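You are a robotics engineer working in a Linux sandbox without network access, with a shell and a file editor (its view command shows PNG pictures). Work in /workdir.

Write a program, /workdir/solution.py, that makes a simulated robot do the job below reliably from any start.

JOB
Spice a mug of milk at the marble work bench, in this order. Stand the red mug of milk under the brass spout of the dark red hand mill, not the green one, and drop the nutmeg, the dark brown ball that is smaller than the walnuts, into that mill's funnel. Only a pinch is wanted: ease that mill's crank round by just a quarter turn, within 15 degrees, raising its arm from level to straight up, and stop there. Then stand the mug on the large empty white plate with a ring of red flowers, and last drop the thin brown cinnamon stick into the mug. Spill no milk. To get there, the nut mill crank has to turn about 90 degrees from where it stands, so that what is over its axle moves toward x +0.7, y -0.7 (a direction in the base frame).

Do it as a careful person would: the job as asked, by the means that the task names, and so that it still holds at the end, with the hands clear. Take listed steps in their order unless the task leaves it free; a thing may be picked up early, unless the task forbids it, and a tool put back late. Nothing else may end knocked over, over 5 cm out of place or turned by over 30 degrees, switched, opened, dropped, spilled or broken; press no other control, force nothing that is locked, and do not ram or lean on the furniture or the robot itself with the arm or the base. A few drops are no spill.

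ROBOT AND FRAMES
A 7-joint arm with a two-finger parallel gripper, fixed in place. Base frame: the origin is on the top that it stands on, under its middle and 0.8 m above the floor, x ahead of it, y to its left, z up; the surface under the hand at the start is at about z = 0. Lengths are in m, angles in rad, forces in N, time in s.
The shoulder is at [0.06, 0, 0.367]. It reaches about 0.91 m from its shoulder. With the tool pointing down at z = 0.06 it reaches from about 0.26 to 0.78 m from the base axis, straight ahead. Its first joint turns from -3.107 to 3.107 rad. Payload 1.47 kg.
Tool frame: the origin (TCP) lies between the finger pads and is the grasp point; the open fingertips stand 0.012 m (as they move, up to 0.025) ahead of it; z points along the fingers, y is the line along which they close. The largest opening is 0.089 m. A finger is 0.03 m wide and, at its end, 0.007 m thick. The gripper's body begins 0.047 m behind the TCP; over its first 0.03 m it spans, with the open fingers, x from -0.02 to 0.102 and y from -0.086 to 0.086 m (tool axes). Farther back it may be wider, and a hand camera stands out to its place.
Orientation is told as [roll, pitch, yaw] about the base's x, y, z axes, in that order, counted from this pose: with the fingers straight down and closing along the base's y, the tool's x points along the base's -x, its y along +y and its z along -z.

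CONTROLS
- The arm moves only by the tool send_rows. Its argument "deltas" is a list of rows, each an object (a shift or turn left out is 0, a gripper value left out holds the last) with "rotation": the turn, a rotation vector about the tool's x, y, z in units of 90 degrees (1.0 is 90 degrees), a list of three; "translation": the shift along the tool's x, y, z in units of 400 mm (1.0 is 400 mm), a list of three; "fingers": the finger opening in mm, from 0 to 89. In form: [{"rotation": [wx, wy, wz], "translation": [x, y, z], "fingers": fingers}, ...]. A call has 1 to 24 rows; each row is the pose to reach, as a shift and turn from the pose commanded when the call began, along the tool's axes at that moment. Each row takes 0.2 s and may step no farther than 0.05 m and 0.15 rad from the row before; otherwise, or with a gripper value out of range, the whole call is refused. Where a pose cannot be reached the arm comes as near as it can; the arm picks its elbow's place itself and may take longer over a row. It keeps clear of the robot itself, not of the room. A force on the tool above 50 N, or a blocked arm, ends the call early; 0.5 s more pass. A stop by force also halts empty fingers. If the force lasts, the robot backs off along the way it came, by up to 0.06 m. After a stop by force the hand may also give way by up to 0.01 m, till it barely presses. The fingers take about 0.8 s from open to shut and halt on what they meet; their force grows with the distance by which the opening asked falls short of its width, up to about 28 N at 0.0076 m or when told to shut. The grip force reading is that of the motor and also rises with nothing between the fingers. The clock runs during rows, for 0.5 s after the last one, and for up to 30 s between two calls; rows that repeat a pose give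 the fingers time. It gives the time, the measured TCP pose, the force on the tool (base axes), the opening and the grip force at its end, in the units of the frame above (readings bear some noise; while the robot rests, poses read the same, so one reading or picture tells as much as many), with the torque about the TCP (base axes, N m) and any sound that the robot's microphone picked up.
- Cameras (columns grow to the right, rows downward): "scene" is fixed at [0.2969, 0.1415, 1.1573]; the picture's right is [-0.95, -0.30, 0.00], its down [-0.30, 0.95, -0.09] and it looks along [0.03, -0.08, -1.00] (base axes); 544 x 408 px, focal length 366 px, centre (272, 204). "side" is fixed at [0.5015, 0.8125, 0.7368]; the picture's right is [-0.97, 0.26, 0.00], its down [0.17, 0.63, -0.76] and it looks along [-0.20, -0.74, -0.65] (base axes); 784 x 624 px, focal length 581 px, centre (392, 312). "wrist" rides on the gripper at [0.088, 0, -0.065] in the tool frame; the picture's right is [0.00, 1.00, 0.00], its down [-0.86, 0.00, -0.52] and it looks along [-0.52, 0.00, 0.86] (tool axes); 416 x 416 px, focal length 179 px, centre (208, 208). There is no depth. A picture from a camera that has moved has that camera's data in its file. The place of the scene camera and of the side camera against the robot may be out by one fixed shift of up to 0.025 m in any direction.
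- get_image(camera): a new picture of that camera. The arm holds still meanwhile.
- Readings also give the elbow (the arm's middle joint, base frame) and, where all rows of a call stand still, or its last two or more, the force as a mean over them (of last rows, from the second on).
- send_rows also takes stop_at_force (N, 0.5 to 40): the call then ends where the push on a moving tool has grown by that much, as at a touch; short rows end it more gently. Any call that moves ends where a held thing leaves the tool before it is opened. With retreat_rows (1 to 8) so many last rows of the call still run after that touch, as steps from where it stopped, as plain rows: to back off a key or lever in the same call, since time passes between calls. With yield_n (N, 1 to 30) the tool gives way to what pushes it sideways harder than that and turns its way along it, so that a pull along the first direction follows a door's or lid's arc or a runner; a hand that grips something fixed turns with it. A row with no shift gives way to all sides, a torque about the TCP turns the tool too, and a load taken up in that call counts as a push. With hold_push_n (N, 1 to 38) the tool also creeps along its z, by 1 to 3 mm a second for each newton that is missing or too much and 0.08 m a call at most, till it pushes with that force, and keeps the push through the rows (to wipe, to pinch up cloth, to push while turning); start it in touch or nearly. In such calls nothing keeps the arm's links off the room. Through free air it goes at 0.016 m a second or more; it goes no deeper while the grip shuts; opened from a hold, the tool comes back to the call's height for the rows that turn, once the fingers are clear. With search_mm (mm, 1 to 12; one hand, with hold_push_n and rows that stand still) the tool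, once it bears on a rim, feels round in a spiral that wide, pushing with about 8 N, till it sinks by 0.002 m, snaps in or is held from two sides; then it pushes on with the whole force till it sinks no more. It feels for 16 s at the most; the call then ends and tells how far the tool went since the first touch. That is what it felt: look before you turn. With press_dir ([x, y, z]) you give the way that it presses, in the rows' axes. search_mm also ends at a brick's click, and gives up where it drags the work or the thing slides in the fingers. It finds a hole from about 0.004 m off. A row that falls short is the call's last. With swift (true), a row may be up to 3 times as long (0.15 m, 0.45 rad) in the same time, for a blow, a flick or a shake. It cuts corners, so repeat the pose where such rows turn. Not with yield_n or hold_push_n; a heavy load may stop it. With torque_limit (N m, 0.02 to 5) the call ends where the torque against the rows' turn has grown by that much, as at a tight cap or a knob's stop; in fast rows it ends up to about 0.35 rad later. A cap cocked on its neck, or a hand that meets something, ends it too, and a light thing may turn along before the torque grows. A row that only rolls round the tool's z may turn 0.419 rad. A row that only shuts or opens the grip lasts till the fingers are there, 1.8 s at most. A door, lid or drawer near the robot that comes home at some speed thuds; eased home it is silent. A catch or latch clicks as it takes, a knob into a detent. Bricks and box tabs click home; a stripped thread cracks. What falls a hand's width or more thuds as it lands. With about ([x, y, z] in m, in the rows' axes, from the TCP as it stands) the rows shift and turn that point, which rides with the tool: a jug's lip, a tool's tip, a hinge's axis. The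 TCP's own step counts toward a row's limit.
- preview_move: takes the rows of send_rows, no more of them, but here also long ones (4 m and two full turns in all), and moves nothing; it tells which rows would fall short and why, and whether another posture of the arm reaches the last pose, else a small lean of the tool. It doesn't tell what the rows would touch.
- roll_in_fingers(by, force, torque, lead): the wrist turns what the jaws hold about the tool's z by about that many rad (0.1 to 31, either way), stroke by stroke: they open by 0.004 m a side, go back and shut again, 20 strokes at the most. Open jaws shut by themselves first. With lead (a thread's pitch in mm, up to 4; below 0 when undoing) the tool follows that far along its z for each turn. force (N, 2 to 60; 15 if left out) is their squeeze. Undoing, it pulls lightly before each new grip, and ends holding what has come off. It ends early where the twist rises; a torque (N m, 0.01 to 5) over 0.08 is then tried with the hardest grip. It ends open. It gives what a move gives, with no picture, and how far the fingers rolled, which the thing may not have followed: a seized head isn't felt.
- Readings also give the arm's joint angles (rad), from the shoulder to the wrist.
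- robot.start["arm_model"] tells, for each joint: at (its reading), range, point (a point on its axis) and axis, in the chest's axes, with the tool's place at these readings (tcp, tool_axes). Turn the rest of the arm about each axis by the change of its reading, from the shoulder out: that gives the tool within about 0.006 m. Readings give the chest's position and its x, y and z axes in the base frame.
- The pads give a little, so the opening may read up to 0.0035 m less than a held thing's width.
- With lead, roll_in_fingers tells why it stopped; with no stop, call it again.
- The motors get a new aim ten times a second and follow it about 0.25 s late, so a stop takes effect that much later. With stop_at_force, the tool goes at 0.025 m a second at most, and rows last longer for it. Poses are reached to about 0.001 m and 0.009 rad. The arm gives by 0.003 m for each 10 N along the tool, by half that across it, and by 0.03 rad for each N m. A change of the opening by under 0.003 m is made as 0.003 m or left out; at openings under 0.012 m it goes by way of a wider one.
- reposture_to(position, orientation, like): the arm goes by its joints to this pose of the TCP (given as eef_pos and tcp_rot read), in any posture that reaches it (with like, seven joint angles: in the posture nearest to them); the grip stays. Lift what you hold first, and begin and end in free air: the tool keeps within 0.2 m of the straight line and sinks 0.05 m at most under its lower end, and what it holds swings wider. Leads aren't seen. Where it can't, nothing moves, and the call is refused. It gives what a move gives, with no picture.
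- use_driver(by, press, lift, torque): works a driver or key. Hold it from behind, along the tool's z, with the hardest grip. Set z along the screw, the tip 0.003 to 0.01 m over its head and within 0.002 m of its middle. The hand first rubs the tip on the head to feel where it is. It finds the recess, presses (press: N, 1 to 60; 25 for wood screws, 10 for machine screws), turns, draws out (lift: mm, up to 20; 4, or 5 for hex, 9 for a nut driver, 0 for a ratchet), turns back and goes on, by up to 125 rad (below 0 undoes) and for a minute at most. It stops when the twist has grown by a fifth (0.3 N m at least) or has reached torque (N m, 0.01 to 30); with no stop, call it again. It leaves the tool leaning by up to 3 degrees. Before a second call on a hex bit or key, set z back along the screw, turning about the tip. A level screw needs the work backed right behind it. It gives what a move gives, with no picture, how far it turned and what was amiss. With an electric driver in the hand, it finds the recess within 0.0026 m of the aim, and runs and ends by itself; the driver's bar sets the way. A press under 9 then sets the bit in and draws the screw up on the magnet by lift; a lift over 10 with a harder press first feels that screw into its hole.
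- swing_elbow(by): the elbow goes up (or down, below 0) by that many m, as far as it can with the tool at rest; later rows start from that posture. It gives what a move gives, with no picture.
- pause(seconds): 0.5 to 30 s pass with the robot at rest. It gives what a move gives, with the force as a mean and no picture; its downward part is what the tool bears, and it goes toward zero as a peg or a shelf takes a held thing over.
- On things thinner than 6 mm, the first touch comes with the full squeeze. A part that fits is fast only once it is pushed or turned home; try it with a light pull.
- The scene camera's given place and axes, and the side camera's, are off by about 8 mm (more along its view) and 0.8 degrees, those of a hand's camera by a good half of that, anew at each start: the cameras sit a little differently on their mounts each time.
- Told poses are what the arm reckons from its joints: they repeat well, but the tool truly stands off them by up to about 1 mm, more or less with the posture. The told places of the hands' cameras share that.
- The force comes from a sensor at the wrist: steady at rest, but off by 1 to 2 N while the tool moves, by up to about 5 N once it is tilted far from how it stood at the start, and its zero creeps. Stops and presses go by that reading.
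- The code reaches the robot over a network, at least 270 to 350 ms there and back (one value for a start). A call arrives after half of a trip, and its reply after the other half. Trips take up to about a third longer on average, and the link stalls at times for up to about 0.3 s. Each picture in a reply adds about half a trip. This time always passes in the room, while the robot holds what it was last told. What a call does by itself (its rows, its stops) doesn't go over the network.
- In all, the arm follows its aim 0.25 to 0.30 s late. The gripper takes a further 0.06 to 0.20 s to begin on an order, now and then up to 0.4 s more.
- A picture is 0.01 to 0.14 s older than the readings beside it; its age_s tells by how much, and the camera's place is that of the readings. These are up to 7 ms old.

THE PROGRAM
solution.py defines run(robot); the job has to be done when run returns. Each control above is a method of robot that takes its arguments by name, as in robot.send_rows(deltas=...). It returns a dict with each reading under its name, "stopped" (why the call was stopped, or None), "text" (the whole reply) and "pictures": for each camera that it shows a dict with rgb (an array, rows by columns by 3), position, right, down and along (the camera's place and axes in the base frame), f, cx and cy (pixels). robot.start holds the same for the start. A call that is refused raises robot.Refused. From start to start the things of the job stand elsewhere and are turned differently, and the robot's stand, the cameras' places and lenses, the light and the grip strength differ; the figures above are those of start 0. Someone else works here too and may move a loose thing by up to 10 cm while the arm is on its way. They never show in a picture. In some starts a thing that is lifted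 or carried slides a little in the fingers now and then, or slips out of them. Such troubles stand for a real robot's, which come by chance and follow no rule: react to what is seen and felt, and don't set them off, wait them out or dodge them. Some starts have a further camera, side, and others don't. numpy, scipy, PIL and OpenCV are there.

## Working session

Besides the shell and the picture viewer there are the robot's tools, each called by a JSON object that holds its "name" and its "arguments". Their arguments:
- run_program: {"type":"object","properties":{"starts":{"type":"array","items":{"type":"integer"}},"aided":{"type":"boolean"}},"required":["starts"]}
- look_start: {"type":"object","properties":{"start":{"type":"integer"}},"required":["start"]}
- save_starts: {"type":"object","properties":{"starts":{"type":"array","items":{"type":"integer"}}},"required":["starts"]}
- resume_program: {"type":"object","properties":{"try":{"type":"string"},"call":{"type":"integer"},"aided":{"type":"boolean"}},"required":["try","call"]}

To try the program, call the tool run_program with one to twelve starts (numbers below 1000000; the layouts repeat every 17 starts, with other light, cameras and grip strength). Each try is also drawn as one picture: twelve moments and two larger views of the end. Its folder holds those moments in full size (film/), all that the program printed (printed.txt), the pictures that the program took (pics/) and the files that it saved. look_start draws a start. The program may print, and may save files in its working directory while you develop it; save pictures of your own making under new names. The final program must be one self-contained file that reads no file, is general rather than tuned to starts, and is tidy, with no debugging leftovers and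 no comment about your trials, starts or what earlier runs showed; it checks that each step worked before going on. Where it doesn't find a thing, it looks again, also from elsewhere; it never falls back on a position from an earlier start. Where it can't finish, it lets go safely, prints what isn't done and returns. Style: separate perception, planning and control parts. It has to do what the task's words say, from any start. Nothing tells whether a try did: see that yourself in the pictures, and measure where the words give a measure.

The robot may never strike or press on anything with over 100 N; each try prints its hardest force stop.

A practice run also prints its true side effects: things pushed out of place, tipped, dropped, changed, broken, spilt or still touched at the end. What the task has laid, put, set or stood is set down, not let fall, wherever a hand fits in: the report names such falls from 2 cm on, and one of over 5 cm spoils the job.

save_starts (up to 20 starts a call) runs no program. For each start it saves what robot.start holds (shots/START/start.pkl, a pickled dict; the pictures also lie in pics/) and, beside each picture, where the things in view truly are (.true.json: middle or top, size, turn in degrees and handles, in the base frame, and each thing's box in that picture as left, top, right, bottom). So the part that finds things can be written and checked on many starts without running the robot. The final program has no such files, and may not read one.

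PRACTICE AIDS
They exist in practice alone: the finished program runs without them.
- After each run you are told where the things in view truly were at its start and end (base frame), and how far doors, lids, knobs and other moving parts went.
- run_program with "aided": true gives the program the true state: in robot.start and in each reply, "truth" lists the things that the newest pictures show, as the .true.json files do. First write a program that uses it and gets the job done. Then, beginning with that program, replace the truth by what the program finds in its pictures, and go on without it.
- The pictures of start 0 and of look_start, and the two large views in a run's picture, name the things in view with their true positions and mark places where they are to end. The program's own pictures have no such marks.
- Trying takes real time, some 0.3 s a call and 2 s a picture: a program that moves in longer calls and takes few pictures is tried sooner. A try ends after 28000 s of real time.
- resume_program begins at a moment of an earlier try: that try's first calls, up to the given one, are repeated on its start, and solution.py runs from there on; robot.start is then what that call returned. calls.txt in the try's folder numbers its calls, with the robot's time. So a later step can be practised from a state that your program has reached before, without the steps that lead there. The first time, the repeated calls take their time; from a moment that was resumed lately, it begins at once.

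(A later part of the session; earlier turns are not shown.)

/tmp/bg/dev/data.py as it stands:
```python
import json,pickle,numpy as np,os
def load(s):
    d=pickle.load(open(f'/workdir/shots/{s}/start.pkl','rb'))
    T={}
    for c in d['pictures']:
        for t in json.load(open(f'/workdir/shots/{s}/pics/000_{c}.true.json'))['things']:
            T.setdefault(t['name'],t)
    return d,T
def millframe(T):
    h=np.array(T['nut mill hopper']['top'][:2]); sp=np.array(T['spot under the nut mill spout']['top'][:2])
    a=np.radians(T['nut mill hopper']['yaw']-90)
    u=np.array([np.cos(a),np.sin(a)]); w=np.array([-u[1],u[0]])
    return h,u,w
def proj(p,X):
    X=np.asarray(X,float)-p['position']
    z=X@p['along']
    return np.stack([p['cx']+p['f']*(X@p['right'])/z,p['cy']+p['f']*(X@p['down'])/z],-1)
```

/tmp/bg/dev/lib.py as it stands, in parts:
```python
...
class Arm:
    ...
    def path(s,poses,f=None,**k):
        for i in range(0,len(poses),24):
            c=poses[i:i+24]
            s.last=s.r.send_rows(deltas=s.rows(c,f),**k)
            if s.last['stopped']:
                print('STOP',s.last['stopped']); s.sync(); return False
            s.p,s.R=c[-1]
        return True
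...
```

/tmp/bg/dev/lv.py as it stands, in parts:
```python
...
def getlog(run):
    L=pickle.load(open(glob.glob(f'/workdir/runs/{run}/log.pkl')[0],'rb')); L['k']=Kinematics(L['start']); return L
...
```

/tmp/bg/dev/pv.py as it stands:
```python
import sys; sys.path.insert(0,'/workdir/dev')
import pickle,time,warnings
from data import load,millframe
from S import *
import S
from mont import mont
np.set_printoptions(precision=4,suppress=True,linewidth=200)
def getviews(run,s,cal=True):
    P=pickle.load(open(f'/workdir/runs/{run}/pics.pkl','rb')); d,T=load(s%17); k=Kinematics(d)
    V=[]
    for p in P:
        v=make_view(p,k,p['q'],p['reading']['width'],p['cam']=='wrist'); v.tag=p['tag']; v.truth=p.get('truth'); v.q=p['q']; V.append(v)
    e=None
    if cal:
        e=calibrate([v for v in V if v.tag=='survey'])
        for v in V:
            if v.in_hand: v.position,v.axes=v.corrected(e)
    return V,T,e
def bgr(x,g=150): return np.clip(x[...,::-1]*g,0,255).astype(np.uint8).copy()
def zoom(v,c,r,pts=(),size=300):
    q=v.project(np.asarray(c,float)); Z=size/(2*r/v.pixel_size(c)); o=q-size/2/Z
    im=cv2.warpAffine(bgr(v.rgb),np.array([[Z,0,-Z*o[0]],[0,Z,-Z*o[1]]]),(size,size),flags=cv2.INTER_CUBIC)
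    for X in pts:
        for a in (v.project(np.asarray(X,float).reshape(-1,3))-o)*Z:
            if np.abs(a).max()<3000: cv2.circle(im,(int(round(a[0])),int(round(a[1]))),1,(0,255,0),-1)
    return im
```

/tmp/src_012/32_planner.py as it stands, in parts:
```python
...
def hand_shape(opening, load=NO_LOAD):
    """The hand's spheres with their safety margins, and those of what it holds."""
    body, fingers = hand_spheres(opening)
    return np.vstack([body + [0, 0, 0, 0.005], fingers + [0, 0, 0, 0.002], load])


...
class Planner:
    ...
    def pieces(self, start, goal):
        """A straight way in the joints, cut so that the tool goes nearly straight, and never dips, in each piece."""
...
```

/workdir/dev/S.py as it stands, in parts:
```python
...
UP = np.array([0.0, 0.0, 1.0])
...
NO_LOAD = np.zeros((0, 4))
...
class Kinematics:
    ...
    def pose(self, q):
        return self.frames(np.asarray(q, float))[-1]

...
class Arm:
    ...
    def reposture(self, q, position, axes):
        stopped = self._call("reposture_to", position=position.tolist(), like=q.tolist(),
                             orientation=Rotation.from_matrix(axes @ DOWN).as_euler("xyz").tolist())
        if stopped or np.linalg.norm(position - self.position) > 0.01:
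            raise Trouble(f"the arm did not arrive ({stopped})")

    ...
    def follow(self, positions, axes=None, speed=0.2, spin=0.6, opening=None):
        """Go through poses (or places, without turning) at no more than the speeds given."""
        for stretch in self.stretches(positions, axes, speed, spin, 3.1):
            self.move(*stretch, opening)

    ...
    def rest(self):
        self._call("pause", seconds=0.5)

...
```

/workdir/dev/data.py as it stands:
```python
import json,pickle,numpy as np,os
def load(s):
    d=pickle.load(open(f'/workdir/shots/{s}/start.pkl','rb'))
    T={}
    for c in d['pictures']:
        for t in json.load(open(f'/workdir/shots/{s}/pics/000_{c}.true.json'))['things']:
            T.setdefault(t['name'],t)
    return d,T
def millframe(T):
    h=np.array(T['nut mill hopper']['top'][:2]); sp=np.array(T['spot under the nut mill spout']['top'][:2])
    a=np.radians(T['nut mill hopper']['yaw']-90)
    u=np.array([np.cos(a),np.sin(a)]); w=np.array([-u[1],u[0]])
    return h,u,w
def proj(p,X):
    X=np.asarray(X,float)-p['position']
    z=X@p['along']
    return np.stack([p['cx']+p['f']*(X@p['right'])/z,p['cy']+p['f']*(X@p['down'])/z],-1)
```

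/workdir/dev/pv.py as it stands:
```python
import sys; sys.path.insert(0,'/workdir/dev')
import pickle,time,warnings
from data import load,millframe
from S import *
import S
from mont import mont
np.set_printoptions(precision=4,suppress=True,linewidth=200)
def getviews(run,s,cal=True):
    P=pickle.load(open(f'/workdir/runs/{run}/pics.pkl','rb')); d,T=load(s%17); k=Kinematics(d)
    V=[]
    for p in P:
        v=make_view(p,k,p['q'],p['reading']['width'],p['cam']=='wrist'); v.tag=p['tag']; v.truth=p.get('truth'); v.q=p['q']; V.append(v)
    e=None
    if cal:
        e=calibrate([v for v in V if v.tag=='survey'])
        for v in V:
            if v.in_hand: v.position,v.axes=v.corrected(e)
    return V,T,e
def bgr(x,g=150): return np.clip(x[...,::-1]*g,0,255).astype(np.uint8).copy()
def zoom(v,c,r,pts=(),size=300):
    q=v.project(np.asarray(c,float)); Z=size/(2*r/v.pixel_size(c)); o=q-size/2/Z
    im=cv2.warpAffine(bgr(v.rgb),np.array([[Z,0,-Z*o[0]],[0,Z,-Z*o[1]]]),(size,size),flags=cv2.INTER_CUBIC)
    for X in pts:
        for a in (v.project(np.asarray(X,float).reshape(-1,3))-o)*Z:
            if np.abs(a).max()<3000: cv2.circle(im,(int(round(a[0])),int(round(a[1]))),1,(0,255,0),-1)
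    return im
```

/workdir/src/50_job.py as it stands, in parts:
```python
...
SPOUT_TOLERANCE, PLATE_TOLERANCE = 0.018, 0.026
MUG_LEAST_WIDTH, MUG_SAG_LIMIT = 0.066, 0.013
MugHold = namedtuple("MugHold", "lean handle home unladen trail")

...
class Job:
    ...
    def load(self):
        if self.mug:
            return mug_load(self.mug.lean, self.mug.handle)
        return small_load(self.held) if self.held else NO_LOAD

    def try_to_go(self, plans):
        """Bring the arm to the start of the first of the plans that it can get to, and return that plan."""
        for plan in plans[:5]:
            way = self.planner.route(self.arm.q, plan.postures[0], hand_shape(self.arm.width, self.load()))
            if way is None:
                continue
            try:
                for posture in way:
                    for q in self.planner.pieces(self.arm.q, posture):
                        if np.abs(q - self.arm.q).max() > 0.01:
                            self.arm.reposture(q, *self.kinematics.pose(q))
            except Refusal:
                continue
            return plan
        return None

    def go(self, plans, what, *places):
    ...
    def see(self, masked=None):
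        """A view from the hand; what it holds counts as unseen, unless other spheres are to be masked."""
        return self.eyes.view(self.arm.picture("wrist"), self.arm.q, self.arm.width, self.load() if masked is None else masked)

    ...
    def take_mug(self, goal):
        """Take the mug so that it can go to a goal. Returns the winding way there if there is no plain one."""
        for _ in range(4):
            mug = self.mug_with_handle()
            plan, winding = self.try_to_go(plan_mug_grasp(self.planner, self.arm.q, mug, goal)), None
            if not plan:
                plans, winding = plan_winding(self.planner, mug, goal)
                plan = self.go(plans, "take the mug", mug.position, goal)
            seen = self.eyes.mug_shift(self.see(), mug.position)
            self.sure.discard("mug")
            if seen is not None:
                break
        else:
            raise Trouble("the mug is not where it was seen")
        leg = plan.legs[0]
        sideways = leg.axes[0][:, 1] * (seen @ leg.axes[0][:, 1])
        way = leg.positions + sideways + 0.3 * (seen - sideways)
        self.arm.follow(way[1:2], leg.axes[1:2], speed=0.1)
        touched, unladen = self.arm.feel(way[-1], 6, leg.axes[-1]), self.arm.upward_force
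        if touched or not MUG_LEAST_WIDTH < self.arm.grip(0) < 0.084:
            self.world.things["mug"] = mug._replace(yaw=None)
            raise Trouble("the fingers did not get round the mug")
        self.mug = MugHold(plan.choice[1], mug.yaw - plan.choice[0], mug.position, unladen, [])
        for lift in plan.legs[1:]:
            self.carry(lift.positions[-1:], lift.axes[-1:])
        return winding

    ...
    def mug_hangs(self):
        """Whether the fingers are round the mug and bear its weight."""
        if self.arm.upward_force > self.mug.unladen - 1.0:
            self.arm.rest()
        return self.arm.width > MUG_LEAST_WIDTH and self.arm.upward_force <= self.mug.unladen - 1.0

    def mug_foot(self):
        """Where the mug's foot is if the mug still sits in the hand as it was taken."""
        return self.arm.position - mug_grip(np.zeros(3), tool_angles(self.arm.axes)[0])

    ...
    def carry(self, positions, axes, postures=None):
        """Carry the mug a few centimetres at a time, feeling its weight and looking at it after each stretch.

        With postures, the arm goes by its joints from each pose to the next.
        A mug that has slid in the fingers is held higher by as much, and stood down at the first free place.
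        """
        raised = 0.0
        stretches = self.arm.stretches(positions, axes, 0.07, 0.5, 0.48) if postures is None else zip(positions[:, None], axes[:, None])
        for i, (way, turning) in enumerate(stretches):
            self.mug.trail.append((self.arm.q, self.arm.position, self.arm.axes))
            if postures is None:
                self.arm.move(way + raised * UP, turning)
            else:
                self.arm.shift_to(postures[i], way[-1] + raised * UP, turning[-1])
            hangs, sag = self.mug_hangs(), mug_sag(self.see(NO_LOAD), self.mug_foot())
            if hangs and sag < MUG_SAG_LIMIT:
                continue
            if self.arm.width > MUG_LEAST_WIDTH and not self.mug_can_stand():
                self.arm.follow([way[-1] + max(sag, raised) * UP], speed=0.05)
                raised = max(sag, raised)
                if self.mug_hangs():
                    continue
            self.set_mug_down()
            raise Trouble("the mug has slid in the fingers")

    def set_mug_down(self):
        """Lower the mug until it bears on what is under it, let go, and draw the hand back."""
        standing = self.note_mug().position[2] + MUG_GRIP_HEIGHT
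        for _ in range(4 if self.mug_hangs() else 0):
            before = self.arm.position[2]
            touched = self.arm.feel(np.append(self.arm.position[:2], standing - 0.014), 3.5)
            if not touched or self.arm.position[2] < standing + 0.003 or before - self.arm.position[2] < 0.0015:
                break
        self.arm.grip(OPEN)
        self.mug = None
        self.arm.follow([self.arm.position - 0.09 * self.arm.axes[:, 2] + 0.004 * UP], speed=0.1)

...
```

```bash
cd /workdir; export OMP_NUM_THREADS=1 OPENBLAS_NUM_THREADS=1; timeout 100 python3 dev/lv.py 012_start104 > /tmp/t104; grep -n -i "limit\|refus" /tmp/t104 | cut -c1-250 | head; n=$(grep -n -i "passed its limit" /tmp/t104 | head -1 | cut -d: -f1); sed -n "$((n-10)),$((n+8))p" /tmp/t104 | cut -c1-250
```

```text
183:182 look_at<locate<known<mug_to_plate t353 p[ 0.378 -0.105  0.664] w88.7 g1 F[ 0.6  0.5 -0.4] q[ 0.28 -1.22 -0.15  2.59  1.72 -0.24 -1.17] dq0.20 the force on the tool passed its limit at 52 N (the readings are from after the stop); the commanded
214:213 shift_to<carry<bring_mug<mug_to_plate REFUSED it found no way there; nothing moved [ 0.653 -0.421 -2.174  2.815 -2.872 -0.451 -2.463] [ 0.194 -0.071  0.132]
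326:325 look_at<check_no_stray<cinnamon_to_mug REFUSED it found no way there; nothing moved [ 0.125 -0.671 -0.306  2.597 -0.342  2.204 -2.827] [ 0.098 -0.091  0.38 ]
172 read_crank<turn_crank PIC
173 move<follow<turn_crank t329 p[ 0.286 -0.234  0.231] w50.0 g0 F[0.1 0.2 0.1] 
174 feel<turn_crank t333 p[ 0.33  -0.235  0.196] w50.0 g0 F[0.3 0.5 0.2] 
175 grip<turn_crank t335 p[ 0.329 -0.235  0.196] w22.4 g28 F[-1.1  0.2  0.4] 
176 move<follow<turn_crank t340 p[ 0.414 -0.235  0.282] w22.4 g28 F[-6.1  2.1  0.2] 
177 grip<turn_crank t342 p[ 0.414 -0.235  0.281] w49.6 g0 F[0.3 0.  0.3] 
178 move<follow<turn_crank t345 p[ 0.373 -0.237  0.355] w49.6 g0 F[0.2 0.3 0.4] 
179 grip<turn_crank t346 p[ 0.373 -0.237  0.354] w88.7 g0 F[0.2 0.  0.4] 
180 read_crank<turn_crank PIC
181 look_at<locate<known<mug_to_plate t351 p[ 0.306 -0.284  0.575] w88.7 g0 F[ 0.3  0.  -0.2] q[-0.04 -1.13 -0.44  2.45  2.26 -0.34 -1.33] dq0.84 
182 look_at<locate<known<mug_to_plate t353 p[ 0.378 -0.105  0.664] w88.7 g1 F[ 0.6  0.5 -0.4] q[ 0.28 -1.22 -0.15  2.59  1.72 -0.24 -1.17] dq0.20 the force on the tool passed its limit at 52 N (the readings are from after the stop); the commanded pos
183 move<follow<recover t356 p[ 0.298 -0.103  0.653] w88.7 g0 F[ 0.5  0.3 -0.1] 
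184 grip<recover t357 p[ 0.298 -0.104  0.653] w88.7 g0 F[0.5 0.4 0. ] 
185 look_at<locate<known<mug_to_plate t358 p[ 0.239 -0.101  0.686] w88.7 g0 F[ 0.7  0.6 -0.2] q[ 0.69 -1.53  0.04  2.4   2.13 -0.89 -1.68] dq0.01 
186 look_at<locate<known<mug_to_plate t360 p[0.293 0.294 0.787] w88.7 g0 F[0.6 1.2 0.5] q[ 0.7  -0.77  0.45  2.29  1.28 -0.5  -1.25] dq0.07 
187 look_at<locate<known<mug_to_plate t363 p[0.059 0.635 0.475] w88.7 g0 F[0.6 0.9 1.3] q[ 0.89  0.04  0.79  2.15  0.58 -0.18 -1.02] dq0.14 
188 look_at<locate<known<mug_to_plate t366 p[-0.209  0.323  0.169] w88.7 g0 F[0.6 0.7 0.6] q[ 0.8   0.69  1.46  2.42 -1.04  0.84  0.92] dq0.04 
189 look_at<locate<known<mug_to_plate PIC
190 look_at<locate<known<mug_to_plate t373 p[-0.045  0.474  0.165] w88.7 g0 F[1.  0.4 1.3] q[ 0.64  0.47  0.96  2.39 -1.65  0.16 -0.16] dq0.01 
```

```bash
cd /workdir; cat src/32_planner.py; sed -n 1,121p src/30_world.py; cat dev/build.py
```

```text
# ---------------------------------------------------------------- planning: postures and ways

Leg = namedtuple("Leg", "positions axes hand skip")
Plan = namedtuple("Plan", "cost choice legs postures")
JOINT_WEIGHTS = np.array([1.0, 1.0, 0.8, 0.8, 0.6, 0.6, 0.4])


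def hand_shape(opening, load=NO_LOAD):
    """The hand's spheres with their safety margins, and those of what it holds."""
    body, fingers = hand_spheres(opening)
    return np.vstack([body + [0, 0, 0, 0.005], fingers + [0, 0, 0, 0.002], load])


def choices(*values):
    return np.array(list(itertools.product(*values)), float)


def make_leg(positions, axes, hand, skip=()):
    """A stretch of poses for each of many choices: positions (choices, poses, 3) and axes to match."""
    axes = axes[:, None] if axes.ndim == 3 else axes
    hand = np.broadcast_to(hand, (len(positions),) + hand.shape[-2:])[:, None]
    return Leg(positions, np.broadcast_to(axes, positions.shape + (3,)), hand, ("bench",) + tuple(skip))


def between(a, b, count):
    return a[:, None] + (b - a)[:, None] * np.linspace(0, 1, count)[:, None]


def unlike(plans, least):
    """The plans without those that begin in nearly the same posture as an earlier one."""
    kept = []
    for plan in plans:
        if all(np.abs(plan.postures[0] - other.postures[0]).max() > least for other in kept):
            kept.append(plan)
    return kept


def ancestry(parents, node):
    """The nodes of a tree from its root to the given one."""
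    way = [node]
    while parents[way[-1]] >= 0:
        way.append(parents[way[-1]])
    return way[::-1]


class Planner:
    """Finds which of many candidate movements the arm can make with room to spare, and free ways between postures."""

    def __init__(self, kinematics, world):
        self.kinematics, self.world, self.random = kinematics, world, np.random.default_rng(0)
        self.low, self.high = kinematics.low + 0.12, np.minimum(kinematics.high - 0.12, [9, 9, 9, 2.97, 9, 9, 9])

    def bearing(self, points):
        offset = points - self.kinematics.shoulder
        return np.arctan2(offset[..., 1], offset[..., 0])

    def past_pole(self, q):
        """Whether the hand has got behind the pole on the side from which the first joint can't follow it."""
        round_base = q[..., 0] + wrap(self.bearing(self.kinematics.pose(q)[0]) - q[..., 0])
        return np.abs(round_base - self.bearing(POLE) + np.pi) > np.pi

    def gap(self, spheres, skip=()):
        return (self.world.distance(spheres[..., :3], skip) - spheres[..., 3]).min(-1)

    def arm_gap(self, q, hand):
        """The room between the arm's links and the world, and between the arm and itself."""
        links = self.kinematics.spheres(q, hand[..., hand.reshape(-1, *hand.shape[-2:])[0, :, 3] > 0.0125, :])
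        out = self.gap(np.concatenate(links[1:6], -2)) - 0.01
        for inner, outer in ((links[:2], links[4:]), (links[2:4], links[6:])):
            a, b = np.concatenate(inner, -2)[..., :, None, :], np.concatenate(outer, -2)[..., None, :, :]
            apart = np.sqrt(sum((a[..., i] - b[..., i]) ** 2 for i in range(3))) - a[..., 3] - b[..., 3]
            out = np.minimum(out, apart.min((-1, -2)) - 0.004)
        return out

    def search(self, now, script, candidates, costs, starts=None, enough=8, rounds=8):
        """Plans for the candidates that can be followed, cheapest first.

        `script` turns candidates into legs. The first pose is reached in a posture of the planner's choice
        (or in the one from `starts`), and the rest as the robot's rows would move on from there.
        """
        order, plans = np.argsort(costs)[:np.isfinite(costs).sum()], []
        for chunk in [order[i:i + 200] for i in range(0, min(len(order), 3000), 200)]:
            legs = script(candidates[chunk])
            room = np.min([self.gap(placed(l.hand, l.positions, l.axes), l.skip).min(1) for l in legs], 0)
            extra = costs[chunk] + 60 * np.maximum(0.02 - room, 0)
            free = np.flatnonzero(room > 0)
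            free = free[np.argsort(extra[free])]
            for some in [free[i:i + 60] for i in range(0, len(free), 60)]:
                if starts is None:
                    some, q = self._first_postures(now, some, legs[0])
                else:
                    q = starts[chunk[some]]
                for k, cost, postures in self._followed(q, some, legs):
                    cost += extra[k] + (np.linalg.norm((postures[0] - now) * JOINT_WEIGHTS) if starts is None else 0)
                    own = [Leg(l.positions[k], l.axes[k], l.hand[k], l.skip) for l in legs]
                    plans.append(Plan(cost, candidates[chunk[k]], own, postures))
                rounds -= 1
                if len(plans) >= enough or not rounds:
                    return sorted(plans, key=lambda plan: plan.cost)
        return sorted(plans, key=lambda plan: plan.cost)

    def _first_postures(self, now, some, leg):
        seeds = max(8, 240 // len(some))
        position, axes = leg.positions[some, :1], leg.axes[some, :1]
        offset = position - self.kinematics.shoulder
        q = self.random.uniform([-0.7, -0.4, -0.8, 1.0, -2.6, -0.6, -2.8], [0.7, 0.9, 0.8, 2.6, 2.6, 2.8, 2.8], (len(some), seeds, 7))
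        q[..., 0] = wrap(q[..., 0] + np.arctan2(offset[..., 1], offset[..., 0]))
        q[:, 0], q[:, 1, 1:], q[:, 2, 1:6] = now, now[1:], [0.2, 0.0, 1.8, 0.0, 1.6]
        q, reached = self.kinematics.solve(q, position, axes, 22, 0.06)
        rounded = np.column_stack([np.repeat(some, seeds), np.round(q.reshape(-1, 7) / 0.5)])[reached.ravel()]
        distinct = np.unique(rounded, axis=0, return_index=True)[1]
        return rounded[distinct, 0].astype(int), q[reached][distinct]

    def step(self, before, position, axes):
        """The postures in which a row from the postures `before` ends, and whether that goes smoothly and within the limits."""
        q, reached = self.kinematics.solve(before, position, axes, 3)
        return q, reached & (np.abs(q - before).max(1) < 0.45) & ((q > self.low - 0.06) & (q < self.high + 0.04)).all(1)

    def _followed(self, q, some, legs):
        """(candidate, cost, postures) for those of the postures q from which the legs can be followed."""
        path, cost = q[:, None], np.zeros(len(q))
        room = np.full(len(q), np.inf)
        for leg in legs:
            if not len(some):
                return []
            fine, first = np.ones(len(some), bool), path.shape[1]
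            for k in range(leg.positions.shape[1]):
                q, reached = self.step(path[:, -1], leg.positions[some, k], leg.axes[some, k])
                fine &= reached
                path = np.concatenate([path, q[:, None]], 1)
            path, some, room = path[fine], some[fine], room[fine]
            if len(some):
                room = np.minimum(room, self.arm_gap(path[:, first:], leg.hand[some]).min(1))
            path, some, room = path[room > 0], some[room > 0], room[room > 0]
        if not len(some):
            return []
        squeeze = np.maximum(self.low + 0.3 - path, 0) + np.maximum(path - self.high + 0.3, 0)
        elbow = self.kinematics.frames(path)[3][0][..., 2].min(1)
        steps = np.abs(np.diff(path, axis=1)).max(2)
        cost = (8 * squeeze.max(1).sum(1) + 40 * np.maximum(0.035 - room, 0) + 8 * np.maximum(0.5 - elbow, 0)
                + 0.2 * steps.sum(1) + 8 * np.maximum(steps.max(1) - 0.2, 0) + 8 * self.past_pole(path[:, 0]))
        return zip(some, cost, path[:, 1:])

    def room(self, q, hand):
        return np.minimum(self.arm_gap(q, hand) + 0.015, self.gap(placed(hand, *self.kinematics.pose(q))))

    def route(self, start, goal, hand):
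        """Postures to pass on a free way, straight in the joints from each to the next; None if there is none."""
        ends = np.array([start, goal])
        tight = np.minimum(self.room(ends, hand) - 0.003, 0.03)

        def free(q, margin):
            wanted = (tight + 0.05 * np.abs(q[..., None, :] - ends).max(-1)).min(-1)
            return self.room(q, hand) > np.minimum(wanted, margin)

        def passable(a, b, margin=0.03):
            return free(np.linspace(a, b, 2 + int(np.abs(a - b).max() / 0.04)), margin).all()

        if passable(start, goal):
            return [goal]
        position, axes = self.kinematics.pose(ends)
        shifts = np.array([[h * UP - back * axes[i][:, 2] for i in (0, 1)] for h in (0.04, 0.1, 0.18, 0.28) for back in (0, 0.06)])
        raised, reached = self.kinematics.solve(np.broadcast_to(ends, (len(shifts), 2, 7)), position + shifts, axes, 10)
        anchors = np.vstack([ends, raised[reached]])
        for count, spread in ((150, 0.35), (400, 0.8)):
            nodes = np.vstack([anchors[2:], self._scattered(anchors, count, spread)])
            way = self._lazy_search(np.vstack([ends, nodes[self.room(nodes, hand) > 0.03]]), passable)
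            if way:
                return way
        way = self._meeting_trees(ends, lambda q: free(q, 0.022))
        stops = [0]
        while way and stops[-1] < len(way) - 1:
            here = stops[-1]
            stops.append(next((i for i in range(len(way) - 1, here + 1, -1) if passable(way[here], way[i], 0.02)), here + 1))
        return way and [way[i] for i in stops[1:]]

    def _scattered(self, anchors, count, spread):
        a, b = anchors[self.random.integers(len(anchors), size=(2, count))]
        return np.clip(a + (b - a) * self.random.random((count, 1)) + self.random.normal(0, spread, (count, 7)), self.low, self.high)

    def _meeting_trees(self, ends, free):
        """Grow a tree of postures from either end, each in turn toward the other's newest, until they meet."""
        nodes, parents, sides, newest = ends, np.array([-1, -1]), np.arange(2), ends[1:]
        for side in np.arange(120) % 2:
            own, met = np.flatnonzero(sides == side), len(nodes) - len(newest)
            aims = np.vstack([newest, self._scattered(nodes[own], 20, 0.5), self._scattered(ends, 20, 0.9)])
            tips = own[cdist(aims * JOINT_WEIGHTS, nodes[own] * JOINT_WEIGHTS).argmin(1)]
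            offsets = aims - nodes[tips]
            spans = np.abs(offsets).max(1) + 1e-9
            shares = np.minimum(0.06 * np.arange(1, 25) / spans[:, None], 1)
            steps = np.cumprod(free(nodes[tips, None] + shares[..., None] * offsets[:, None]), 1).sum(1)
            for i in np.flatnonzero((0.06 * steps >= spans)[:len(newest)]):
                halves = [ancestry(parents, tips[i]), ancestry(parents, met + i)][::1 - 2 * side]
                return list(nodes[halves[0] + halves[1][::-1]])
            grown = np.flatnonzero(steps > 1)
            newest = nodes[tips[grown]] + shares[grown, steps[grown] - 1, None] * offsets[grown]
            nodes, parents, sides = np.vstack([nodes, newest]), np.append(parents, tips[grown]), np.append(sides, 0 * grown + side)
            newest = newest[-25:]
        return None

    @staticmethod
    def _lazy_search(nodes, free):
        lengths = cdist(nodes * JOINT_WEIGHTS, nodes * JOINT_WEIGHTS)
        lengths, checked = lengths + 0.1 * lengths ** 2 + 0.3, set()
        lengths[0, 1] = lengths[1, 0] = 0
        for _ in range(150):
            before = csgraph.dijkstra(sparse.csr_matrix(lengths), indices=1, return_predecessors=True)[1]
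            way = [0]
            for _ in nodes:
                if before[way[-1]] >= 0:
                    way.append(before[way[-1]])
            if way[-1] != 1:
                return None
            for edge in zip(way, way[1:]):
                if edge not in checked and not free(*nodes[list(edge)]):
                    lengths[edge] = lengths[edge[::-1]] = 0
                    break
                checked.add(edge)
            else:
                return list(nodes[way[1:]])
        return None

    def pieces(self, start, goal):
        """A straight way in the joints, cut so that the tool goes nearly straight, and never dips, in each piece."""
        for count in range(1, 9):
            stops = np.linspace(start, goal, count + 1)
            way = self.kinematics.pose(np.linspace(stops[:-1], stops[1:], 12))[0]
            strays = max(rods_distance(w, [(w[0], w[-1] + 1e-6, 0)]).max() for w in np.swapaxes(way, 0, 1))
            if strays < 0.12 and (way[..., 2].min(0) > np.minimum(way[0, :, 2], way[-1, :, 2]) - 0.025).all():
                break
        return stops[1:]
# ---------------------------------------------------------------- planning: what has to be kept clear of

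FAR, HEADROOM = 9.0, 1.0
# Boxes in the mill's frame: the wall, the shelf above it, and the row of tall things on both sides of the mill.
WALL_SIDE = [((-FAR, -FAR, -FAR), (-0.14, FAR, FAR)), ((-FAR, -FAR, 0.61), (0.05, FAR, FAR)),
             ((-FAR, -FAR, -FAR), (0.07, -0.14, 0.40)), ((-FAR, -FAR, -FAR), (0.12, -0.12, 0.12)),
             ((-FAR, 0.22, -FAR), (0.06, FAR, 0.295)), ((-FAR, 0.245, -FAR), (0.12, FAR, 0.18)),
             ((-FAR, 0.33, -FAR), (0.12, FAR, 0.32)), ((-FAR, 0.52, -FAR), (0.30, FAR, 0.35))]
MILL_RODS = [((0, 0, 0), (0, 0, 0.19), 0.022), ((0, -0.03, AXLE_HEIGHT), (0, 0.03, AXLE_HEIGHT), 0.038),
             ((0, 0, AXLE_HEIGHT), (0, 0.085, AXLE_HEIGHT), 0.014), ((0.03, 0, 0.172), (0.098, 0, 0.146), 0.014),
             ((0.098, 0, 0.146), (0.103, 0, 0.134), 0.014)]
# Round things, as rods in the plane of (distance from the axis, height).
FUNNEL_SHAPE = [((0.026, 0.222), (0.049, FUNNEL_RIM), 0.002), ((0, FUNNEL_FLOOR), (0.028, FUNNEL_FLOOR), 0.002)]
MUG_SHAPE = [((0.033, 0), (0.038, 0.073), 0.002), ((0, 0.02), (0.015, 0.02), 0.02)]
PLATE_SHAPE = [((0, 0.004), (0.06, 0.004), 0.005), ((0.06, 0.006), (0.092, 0.019), 0.004)]
HANDLE_CURVE = [(0.04, 0.062), (0.058, 0.061), (0.066, 0.046), (0.060, 0.026), (0.04, 0.018)]
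FOOTPRINT = {"mug": 0.07, "plate": 0.115, NUTMEG: 0.035, CINNAMON: 0.05}


def rods_distance(points, rods):
    out = np.inf
    for a, b, radius in rods:
        offset, along = points - a, np.subtract(b, a)
        offset -= np.clip(offset @ along / (along @ along), 0, 1)[:, None] * along
        out = np.minimum(out, np.sqrt(np.einsum("ij,ij->i", offset, offset)) - radius)
    return out


def round_distance(points, foot, shape):
    offset = points - foot
    return rods_distance(np.column_stack([np.hypot(offset[:, 0], offset[:, 1]), offset[:, 2]]), shape)


class World:
    """The robot's stand, the wall side, the mill, the measured clutter and the loose things of the job."""

    LEVEL = 0.005

    def __init__(self):
        self.mill, self.crank, self.things = None, 0.0, {}
        self.grid = self.relief = self.field = None

    def set_relief(self, grid, relief):
        x, y = grid.local[..., 0], grid.local[..., 1]
        self.grid, self.field = grid, None
        self.relief = np.where((x < 0.17) & (y > -0.11) & (y < 0.09) | (x < 0.14) & (np.abs(y - 0.1) < 0.11), 0, relief)

    def lower_relief(self, relief, centre, radius):
        """Round a place, keep only as much of the clutter as a second measurement confirms."""
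        confirmed = np.minimum(self.relief, ndimage.grey_dilation(relief, 7))
        self.relief, self.field = np.where(self.grid.near(centre, radius), confirmed, self.relief), None

    def place(self, name, thing):
        """Note where a loose thing is; from then on it no longer counts as clutter there."""
        self.things[name] = thing
        own = self.grid.near(thing.position, FOOTPRINT[name])
        if name == "mug" and thing.yaw is not None:
            own |= self.grid.near(thing.position + 0.06 * heading(thing.yaw), 0.035)
        if self.relief[own].any():
            self.relief[own], self.field = 0, None

    def distance(self, points, skip=()):
        """The distance of points from the nearest obstacle (0.1 at most), leaving out the named ones."""
        shape, points = points.shape[:-1], points.reshape(-1, 3)
        out = np.minimum(np.hypot(*(points - POLE)[:, :2].T) - POLE_RADIUS, np.minimum(HEADROOM - points[:, 2], 0.1))
        if "bench" not in skip:
            out = np.minimum(out, points[:, 2])
        if self.mill is None:
            return np.minimum(out, np.inf if "clutter" in skip else points[:, 2] - 0.40).reshape(shape)
        local = self.mill.to_local(points)

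        def lower(where, distances):
            if where.any():
                out[where] = np.minimum(out[where], distances(points[where], local[where]))

        lower(points[:, 2] < 0.21, lambda p, _: box_distance(p, STAND_LOW, STAND_HIGH))
        lower(points[:, 2] < STAND_LOW[2], lambda p, _: np.hypot(p[:, 0], p[:, 1]) - PEDESTAL_RADIUS)
        lower((points[:, 2] < 0.32) & ("clutter" not in skip), lambda p, _: self._clutter(p))
        for low, high in WALL_SIDE:
            lower(local[:, 0] < high[0] + 0.1, lambda _, p: box_distance(p, np.array(low), np.array(high)))
        lower((np.abs(local) < 0.24 + 0.15 * UP).all(1), lambda _, p: self._mill(p, skip))
        for name, thing in self.things.items():
            lower((np.abs(points - thing.position) < 0.19).all(1), lambda p, _: self._loose(p, name, skip))
        return out.reshape(shape)

    def _mill(self, local, skip):
        knob = knob_centre(np.array(self.crank))
        crank = [((0, 0.09, AXLE_HEIGHT), (knob[0], 0.09, knob[2]), 0.006), (knob - [0, 0.03, 0], knob + [0, 0.025, 0], 0.012)]
        return np.min([rods_distance(local, MILL_RODS + ([] if "crank" in skip else crank)),
                       round_distance(local, np.zeros(3), FUNNEL_SHAPE),
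                       box_distance(local, np.array([-0.075, -0.057, -FAR]), np.array([0.039, 0.057, 0.011]))], 0)

    def _loose(self, points, name, skip):
        position, yaw = self.things[name]
        if name == "plate":
            return np.inf if name in skip else round_distance(points, position, PLATE_SHAPE)
        if name == "mug":
            out = np.inf if name in skip else round_distance(points, position, MUG_SHAPE)
            if "handle" in skip:
                return out
            if yaw is None:
                return np.minimum(out, round_distance(points, position, [((0.055, 0.03), (0.055, 0.055), 0.012)]))
            curve = [position + r * heading(yaw) + z * UP for r, z in HANDLE_CURVE]
            return np.minimum(out, rods_distance(points, [(a, b, 0.007) for a, b in zip(curve, curve[1:])]))
        half = (name.length - name.width) / 2 * heading(yaw)
        return np.inf if name in skip else rods_distance(points, [(position - half, position + half, name.width / 2)])

    def _clutter(self, points):
        if self.relief is None:
            return points[:, 2] - 0.2
        if self.field is None:
            heights = self.LEVEL * np.arange(56, dtype=np.float32)[:, None, None]
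            squares = np.full((len(heights),) + self.grid.shape, 0.01, np.float32)
            for top in np.arange(0.01, self.relief.max() + 0.009, 0.01, dtype=np.float32):
                flat = cv2.distanceTransform(np.uint8(self.relief < top - 0.009), cv2.DIST_L2, 5) * self.grid.cell
                np.minimum(squares, np.minimum(flat, 1) ** 2 + np.maximum(heights - top, 0) ** 2, out=squares)
            self.field = np.sqrt(squares) - 0.001
        cells = np.column_stack([points[:, 2] / self.LEVEL, self.grid.index(points)])
        inside = np.clip(np.round(cells).astype(int), 0, np.array(self.field.shape) - 1)
        beyond = np.linalg.norm((cells - inside)[:, 1:], axis=1) * self.grid.cell
        return np.maximum(self.field[tuple(inside.T)], np.where(beyond > 0.01, beyond, -1))
import glob,sys
HEAD='''import numpy as np
import cv2
from scipy import ndimage, optimize
from scipy.spatial.transform import Rotation
'''
DOG='''

_run=run
def run(robot):
    import threading,os,sys
    def bark():
        print('WATCHDOG'); sys.stdout.flush(); os._exit(3)
    dog=threading.Timer(LIMIT,bark); dog.daemon=True; dog.start()
    try: _run(robot)
    finally: dog.cancel()
'''
def source(skip=()):
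    fs=[f for f in sorted(glob.glob('/workdir/src/[0-9]*.py')) if not any(s in f for s in skip)]
    s='\n\n'.join(open(f).read() for f in fs)
    return s if any('00_' in f for f in fs) else HEAD+'\n\n'+s
if __name__=='__main__':
    open('/workdir/dev/S.py','w').write(source())
    if len(sys.argv)>1:
        open('/workdir/solution.py','w').write(source()+('' if sys.argv[1]=='final' else '\n\n'+open(sys.argv[1]).read()+DOG))
```

```bash
cd /workdir; export OMP_NUM_THREADS=1 OPENBLAS_NUM_THREADS=1; cat > /tmp/dq.py <<'E'
import sys,glob,numpy as np
sys.path.insert(0,'/workdir/dev')
from lv import getlog
for run in sorted(glob.glob('/workdir/runs/012_*/log.pkl')):
    L=getlog(run.split('/')[-2]); out=[]
    for i,c in enumerate(L['calls']):
        if c['name']=='reposture_to' and 'reply' in c:
            d=np.abs(np.array(c['args']['like'])-c['reply']['joint angles']).max()
            if d>0.25: out.append(f"{i}:{d:.2f}({c['where'][3] if 'try_to_go' in c['where'] else 'carry'})")
    print(run.split('/')[-2],sum(c['name']=='reposture_to' for c in L['calls']),' '.join(out))
L=getlog('012_start104')
for i in (181,182):
    c=L['calls'][i]; print(np.round(c['args']['like'],2),np.round(c['args']['position'],3),np.round(c['reply']['joint angles'],2))
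print(np.round(L['calls'][179]['reply']['joint angles'],2))
E
timeout 100 python3 /tmp/dq.py | cut -c1-400; timeout 100 python3 dev/lv.py 012_start87 | awk 'NR>20' | cut -c1-75 | awk '{print $1,$2,$3}' | awk '{split($2,a,"<"); k=a[length(a)-1] "<" a[length(a)]; if(k!=p){print; p=k}}' | head -70
```

```text
012_start104 158 181:0.84(known) 192:1.09(known) 327:0.97(cinnamon_to_mug) 328:0.34(cinnamon_to_mug) 329:0.91(cinnamon_to_mug)
012_start54 25 
012_start56 23 
012_start57 70 14:3.15(attempt) 18:0.56(attempt) 19:1.76(attempt) 23:0.36(attempt) 29:0.38(attempt) 30:1.51(attempt) 31:0.40(attempt) 32:0.64(attempt) 33:1.01(attempt) 54:1.01(attempt) 57:2.73(attempt) 63:0.61(attempt) 64:0.49(attempt) 65:1.38(attempt)
012_start58 23 
012_start63 25 
012_start64 22 
012_start65 23 
012_start66 25 90:0.36(attempt)
012_start70 76 78:0.28(carry)
012_start87 170 180:0.50(known) 189:0.61(go)
[ 0.8  -1.55 -0.43  2.56  1.47 -1.15 -0.84] [ 0.307 -0.284  0.575] [-0.04 -1.13 -0.44  2.45  2.26 -0.34 -1.33]
[ 0.42 -1.25  0.06  2.58  1.52 -0.15 -1.16] [0.352 0.036 0.73 ] [ 0.28 -1.22 -0.15  2.59  1.72 -0.24 -1.17]
[ 0.84 -0.84 -1.12  2.16  2.41 -0.91 -1.59]
20 look_at<look_round<take_mug<mug_to_mill PIC
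52 move<follow<recover t120
53 grip<recover t121
54 look_at<locate<known<mug_to_mill t124
57 take_mug<mug_to_mill t158
66 shift_to<carry<bring_mug<mug_to_mill t172
135 move<follow<set_mug_down<bring_mug<mug_to_mi t238
136 look_at<locate<known<mug_to_mill t241
140 look_at<locate<known<pick<nutmeg_to_funnel t248
152 move<follow<take_along<bring_over<nutmeg_to_ t272
154 nutmeg_to_funnel PIC
155 move<follow<take_along<let_drop<nutmeg_to_fu t279
156 grip<let_drop<nutmeg_to_funnel t280
159 nutmeg_to_funnel PIC
160 look_at<locate<known<mug_to_mill<turn_crank t286
163 turn_crank t291
165 read_crank<turn_crank PIC
166 move<follow<turn_crank t297
167 feel<turn_crank t302
168 grip<turn_crank t303
169 move<follow<turn_crank t309
170 grip<turn_crank t310
171 move<follow<turn_crank t313
172 grip<turn_crank t314
173 read_crank<turn_crank PIC
177 look_at<locate<known<mug_to_plate t327
187 look_at<look_round<take_mug<mug_to_plate t352
218 grip<recover t414
219 look_at<locate<known<mug_to_plate t416
228 look_at<look_round<take_mug<mug_to_plate t437
262 grip<recover t496
263 look_at<locate<known<mug_to_plate t498
271 take_mug<mug_to_plate t546
279 mug_hangs<set_mug_down<carry<take_mug<mug_to t559
280 grip<set_mug_down<carry<take_mug<mug_to_plat t560
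281 move<follow<set_mug_down<carry<take_mug<mug_ t563
282 grip<recover t564
283 look_at<locate<known<mug_to_plate t569
298 take_mug<mug_to_plate t622
305 shift_to<carry<bring_mug<mug_to_plate t634
```

```bash
cd /workdir; python3 - <<'E'
import re
p='src/50_job.py'; s=open(p).read()
def rep(a,b):
    global s
    assert s.count(a)==1,(s.count(a),a); s=s.replace(a,b)
rep('''MUG_LEAST_WIDTH, MUG_SAG_LIMIT = 0.066, 0.013
MugHold = namedtuple("MugHold", "lean handle home unladen trail")''','''MUG_LEAST_WIDTH, MUG_SAG_LIMIT, MUG_WEIGHT = 0.066, 0.013, 2.4
MugHold = namedtuple("MugHold", "lean handle home forces trail")''')
rep('''        for plan in plans[:5]:
            way = self.planner.route(self.arm.q, plan.postures[0], hand_shape(self.arm.width, self.load()))
            if way is None:
                continue
            try:
                for posture in way:
                    for q in self.planner.pieces(self.arm.q, posture):
                        if np.abs(q - self.arm.q).max() > 0.01:
                            self.arm.reposture(q, *self.kinematics.pose(q))
            except Refusal:
                continue
            return plan
        return None
''','''        for plan in plans[:5]:
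            try:
                if self.travel(plan.postures[0]):
                    return plan
            except Refusal:
                continue
        return None
''')
rep('''    def try_to_go(self, plans):
''','''    def travel(self, goal):
        """Take the arm to a posture, if there is a way. Where the robot strays from that way, the rest is checked again."""
        hand = hand_shape(self.arm.width, self.load())
        for _ in range(3):
            start, way = self.arm.q, self.planner.route(self.arm.q, goal, hand)
            if way is None:
                break
            stops = [start] + [q for a, b in zip([start] + way, way) for q in self.planner.pieces(a, b)]
            for before, q in zip(stops, stops[1:]):
                if np.abs(before - self.arm.q).max() > 0.15 and not self.planner.clear_between(self.arm.q, q, hand):
                    break
                if np.abs(q - self.arm.q).max() > 0.01:
                    self.arm.reposture(q, *self.kinematics.pose(q))
            else:
                return True
        return False

    def try_to_go(self, plans):
''')
rep('mug.position, unladen, [])','mug.position, [unladen - MUG_WEIGHT], [])')
rep('''        """Whether the fingers are round the mug and bear its weight."""
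        if self.arm.upward_force > self.mug.unladen - 1.0:
            self.arm.rest()
        return self.arm.width > MUG_LEAST_WIDTH and self.arm.upward_force <= self.mug.unladen - 1.0
''','''        """Whether the fingers are round the mug and bear it. The sensor's zero drifts, so only a sudden relief counts."""
        laden = np.mean(self.mug.forces[-2:])
        if self.arm.upward_force > laden + 0.55 * MUG_WEIGHT:
            self.arm.rest()
        if self.arm.width <= MUG_LEAST_WIDTH or self.arm.upward_force > laden + 0.55 * MUG_WEIGHT:
            return False
        self.mug.forces.append(max(self.arm.upward_force, laden - 0.3 * MUG_WEIGHT))
        return True

    def mug_sag(self):
        return mug_sag(self.see(NO_LOAD), self.mug_foot())
''')
rep('''            hangs, sag = self.mug_hangs(), mug_sag(self.see(NO_LOAD), self.mug_foot())
''','''            hangs, sag = self.mug_hangs(), self.mug_sag()
''')
rep('''                self.arm.follow([way[-1] + max(sag, raised) * UP], speed=0.05)
                raised = max(sag, raised)
                if self.mug_hangs():
                    continue
''','''                raised = max(sag, raised) + (0.0 if hangs else 0.004)
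                self.arm.follow([way[-1] + raised * UP], speed=0.05)
                if self.mug_hangs() or self.mug_sag() < raised + 0.005:
                    self.mug.forces[:] = [self.arm.upward_force]
                    continue
''')
rep("range(4 if self.mug_hangs() else 0)","range(4 if self.arm.width > MUG_LEAST_WIDTH else 0)")
s=s.replace("def mug_sag(self)","def seen_sag(self)").replace("self.mug_sag()","self.seen_sag()")
open(p,'w').write(s)
p='src/32_planner.py'; s=open(p).read()
rep('''    def route(self, start, goal, hand):
''','''    def clear_between(self, start, goal, hand):
        room = self.room(np.linspace(start, goal, 2 + int(np.abs(goal - start).max() / 0.04)), hand)
        return room.min() > min(0.02, room[0] - 0.003, room[-1] - 0.003)

    def route(self, start, goal, hand):
''')
open(p,'w').write(s)
E
python3 dev/build.py; export OMP_NUM_THREADS=1 OPENBLAS_NUM_THREADS=1; timeout 120 python3 dev/dry.py 0 10 6 3 2>&1 | tail -12 | cut -c1-200
```

```text
== 0 None The job is done.
   wall 10 sim 217 calls 222 ['mug tilt45u', 'nut tilt17u', 'cra tilt50u', 'mug tilt45u', 'cin tilt26u'] {'plan_look': 0.7, 'route': 0.4, 'plan_mug_carry': 4.9, 'plan_mug_grasp': 2.7, 'plan_delivery':
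== 10 None The job is done.
   wall 9 sim 207 calls 220 ['mug tilt45u', 'nut tilt17u', 'cra tilt50u', 'mug tilt45u', 'cin tilt17u'] {'plan_look': 0.6, 'route': 0.3, 'plan_mug_carry': 4.3, 'plan_mug_grasp': 2.4, 'plan_delivery': 
== 6 None The job is done.
   wall 8 sim 225 calls 219 ['mug tilt45u', 'nut tilt0u', 'cra tilt61t', 'mug tilt45u', 'cin tilt0t'] {'plan_look': 0.5, 'route': 0.2, 'plan_mug_carry': 3.7, 'plan_mug_grasp': 2.2, 'plan_delivery': 2.
== 3 None The job is done.
   wall 9 sim 220 calls 227 ['mug tilt45u', 'nut tilt0u', 'cra tilt50u', 'mug tilt45u', 'cin tilt26u'] {'plan_look': 0.5, 'route': 0.3, 'plan_mug_carry': 4.3, 'plan_mug_grasp': 2.5, 'plan_delivery': 2
```

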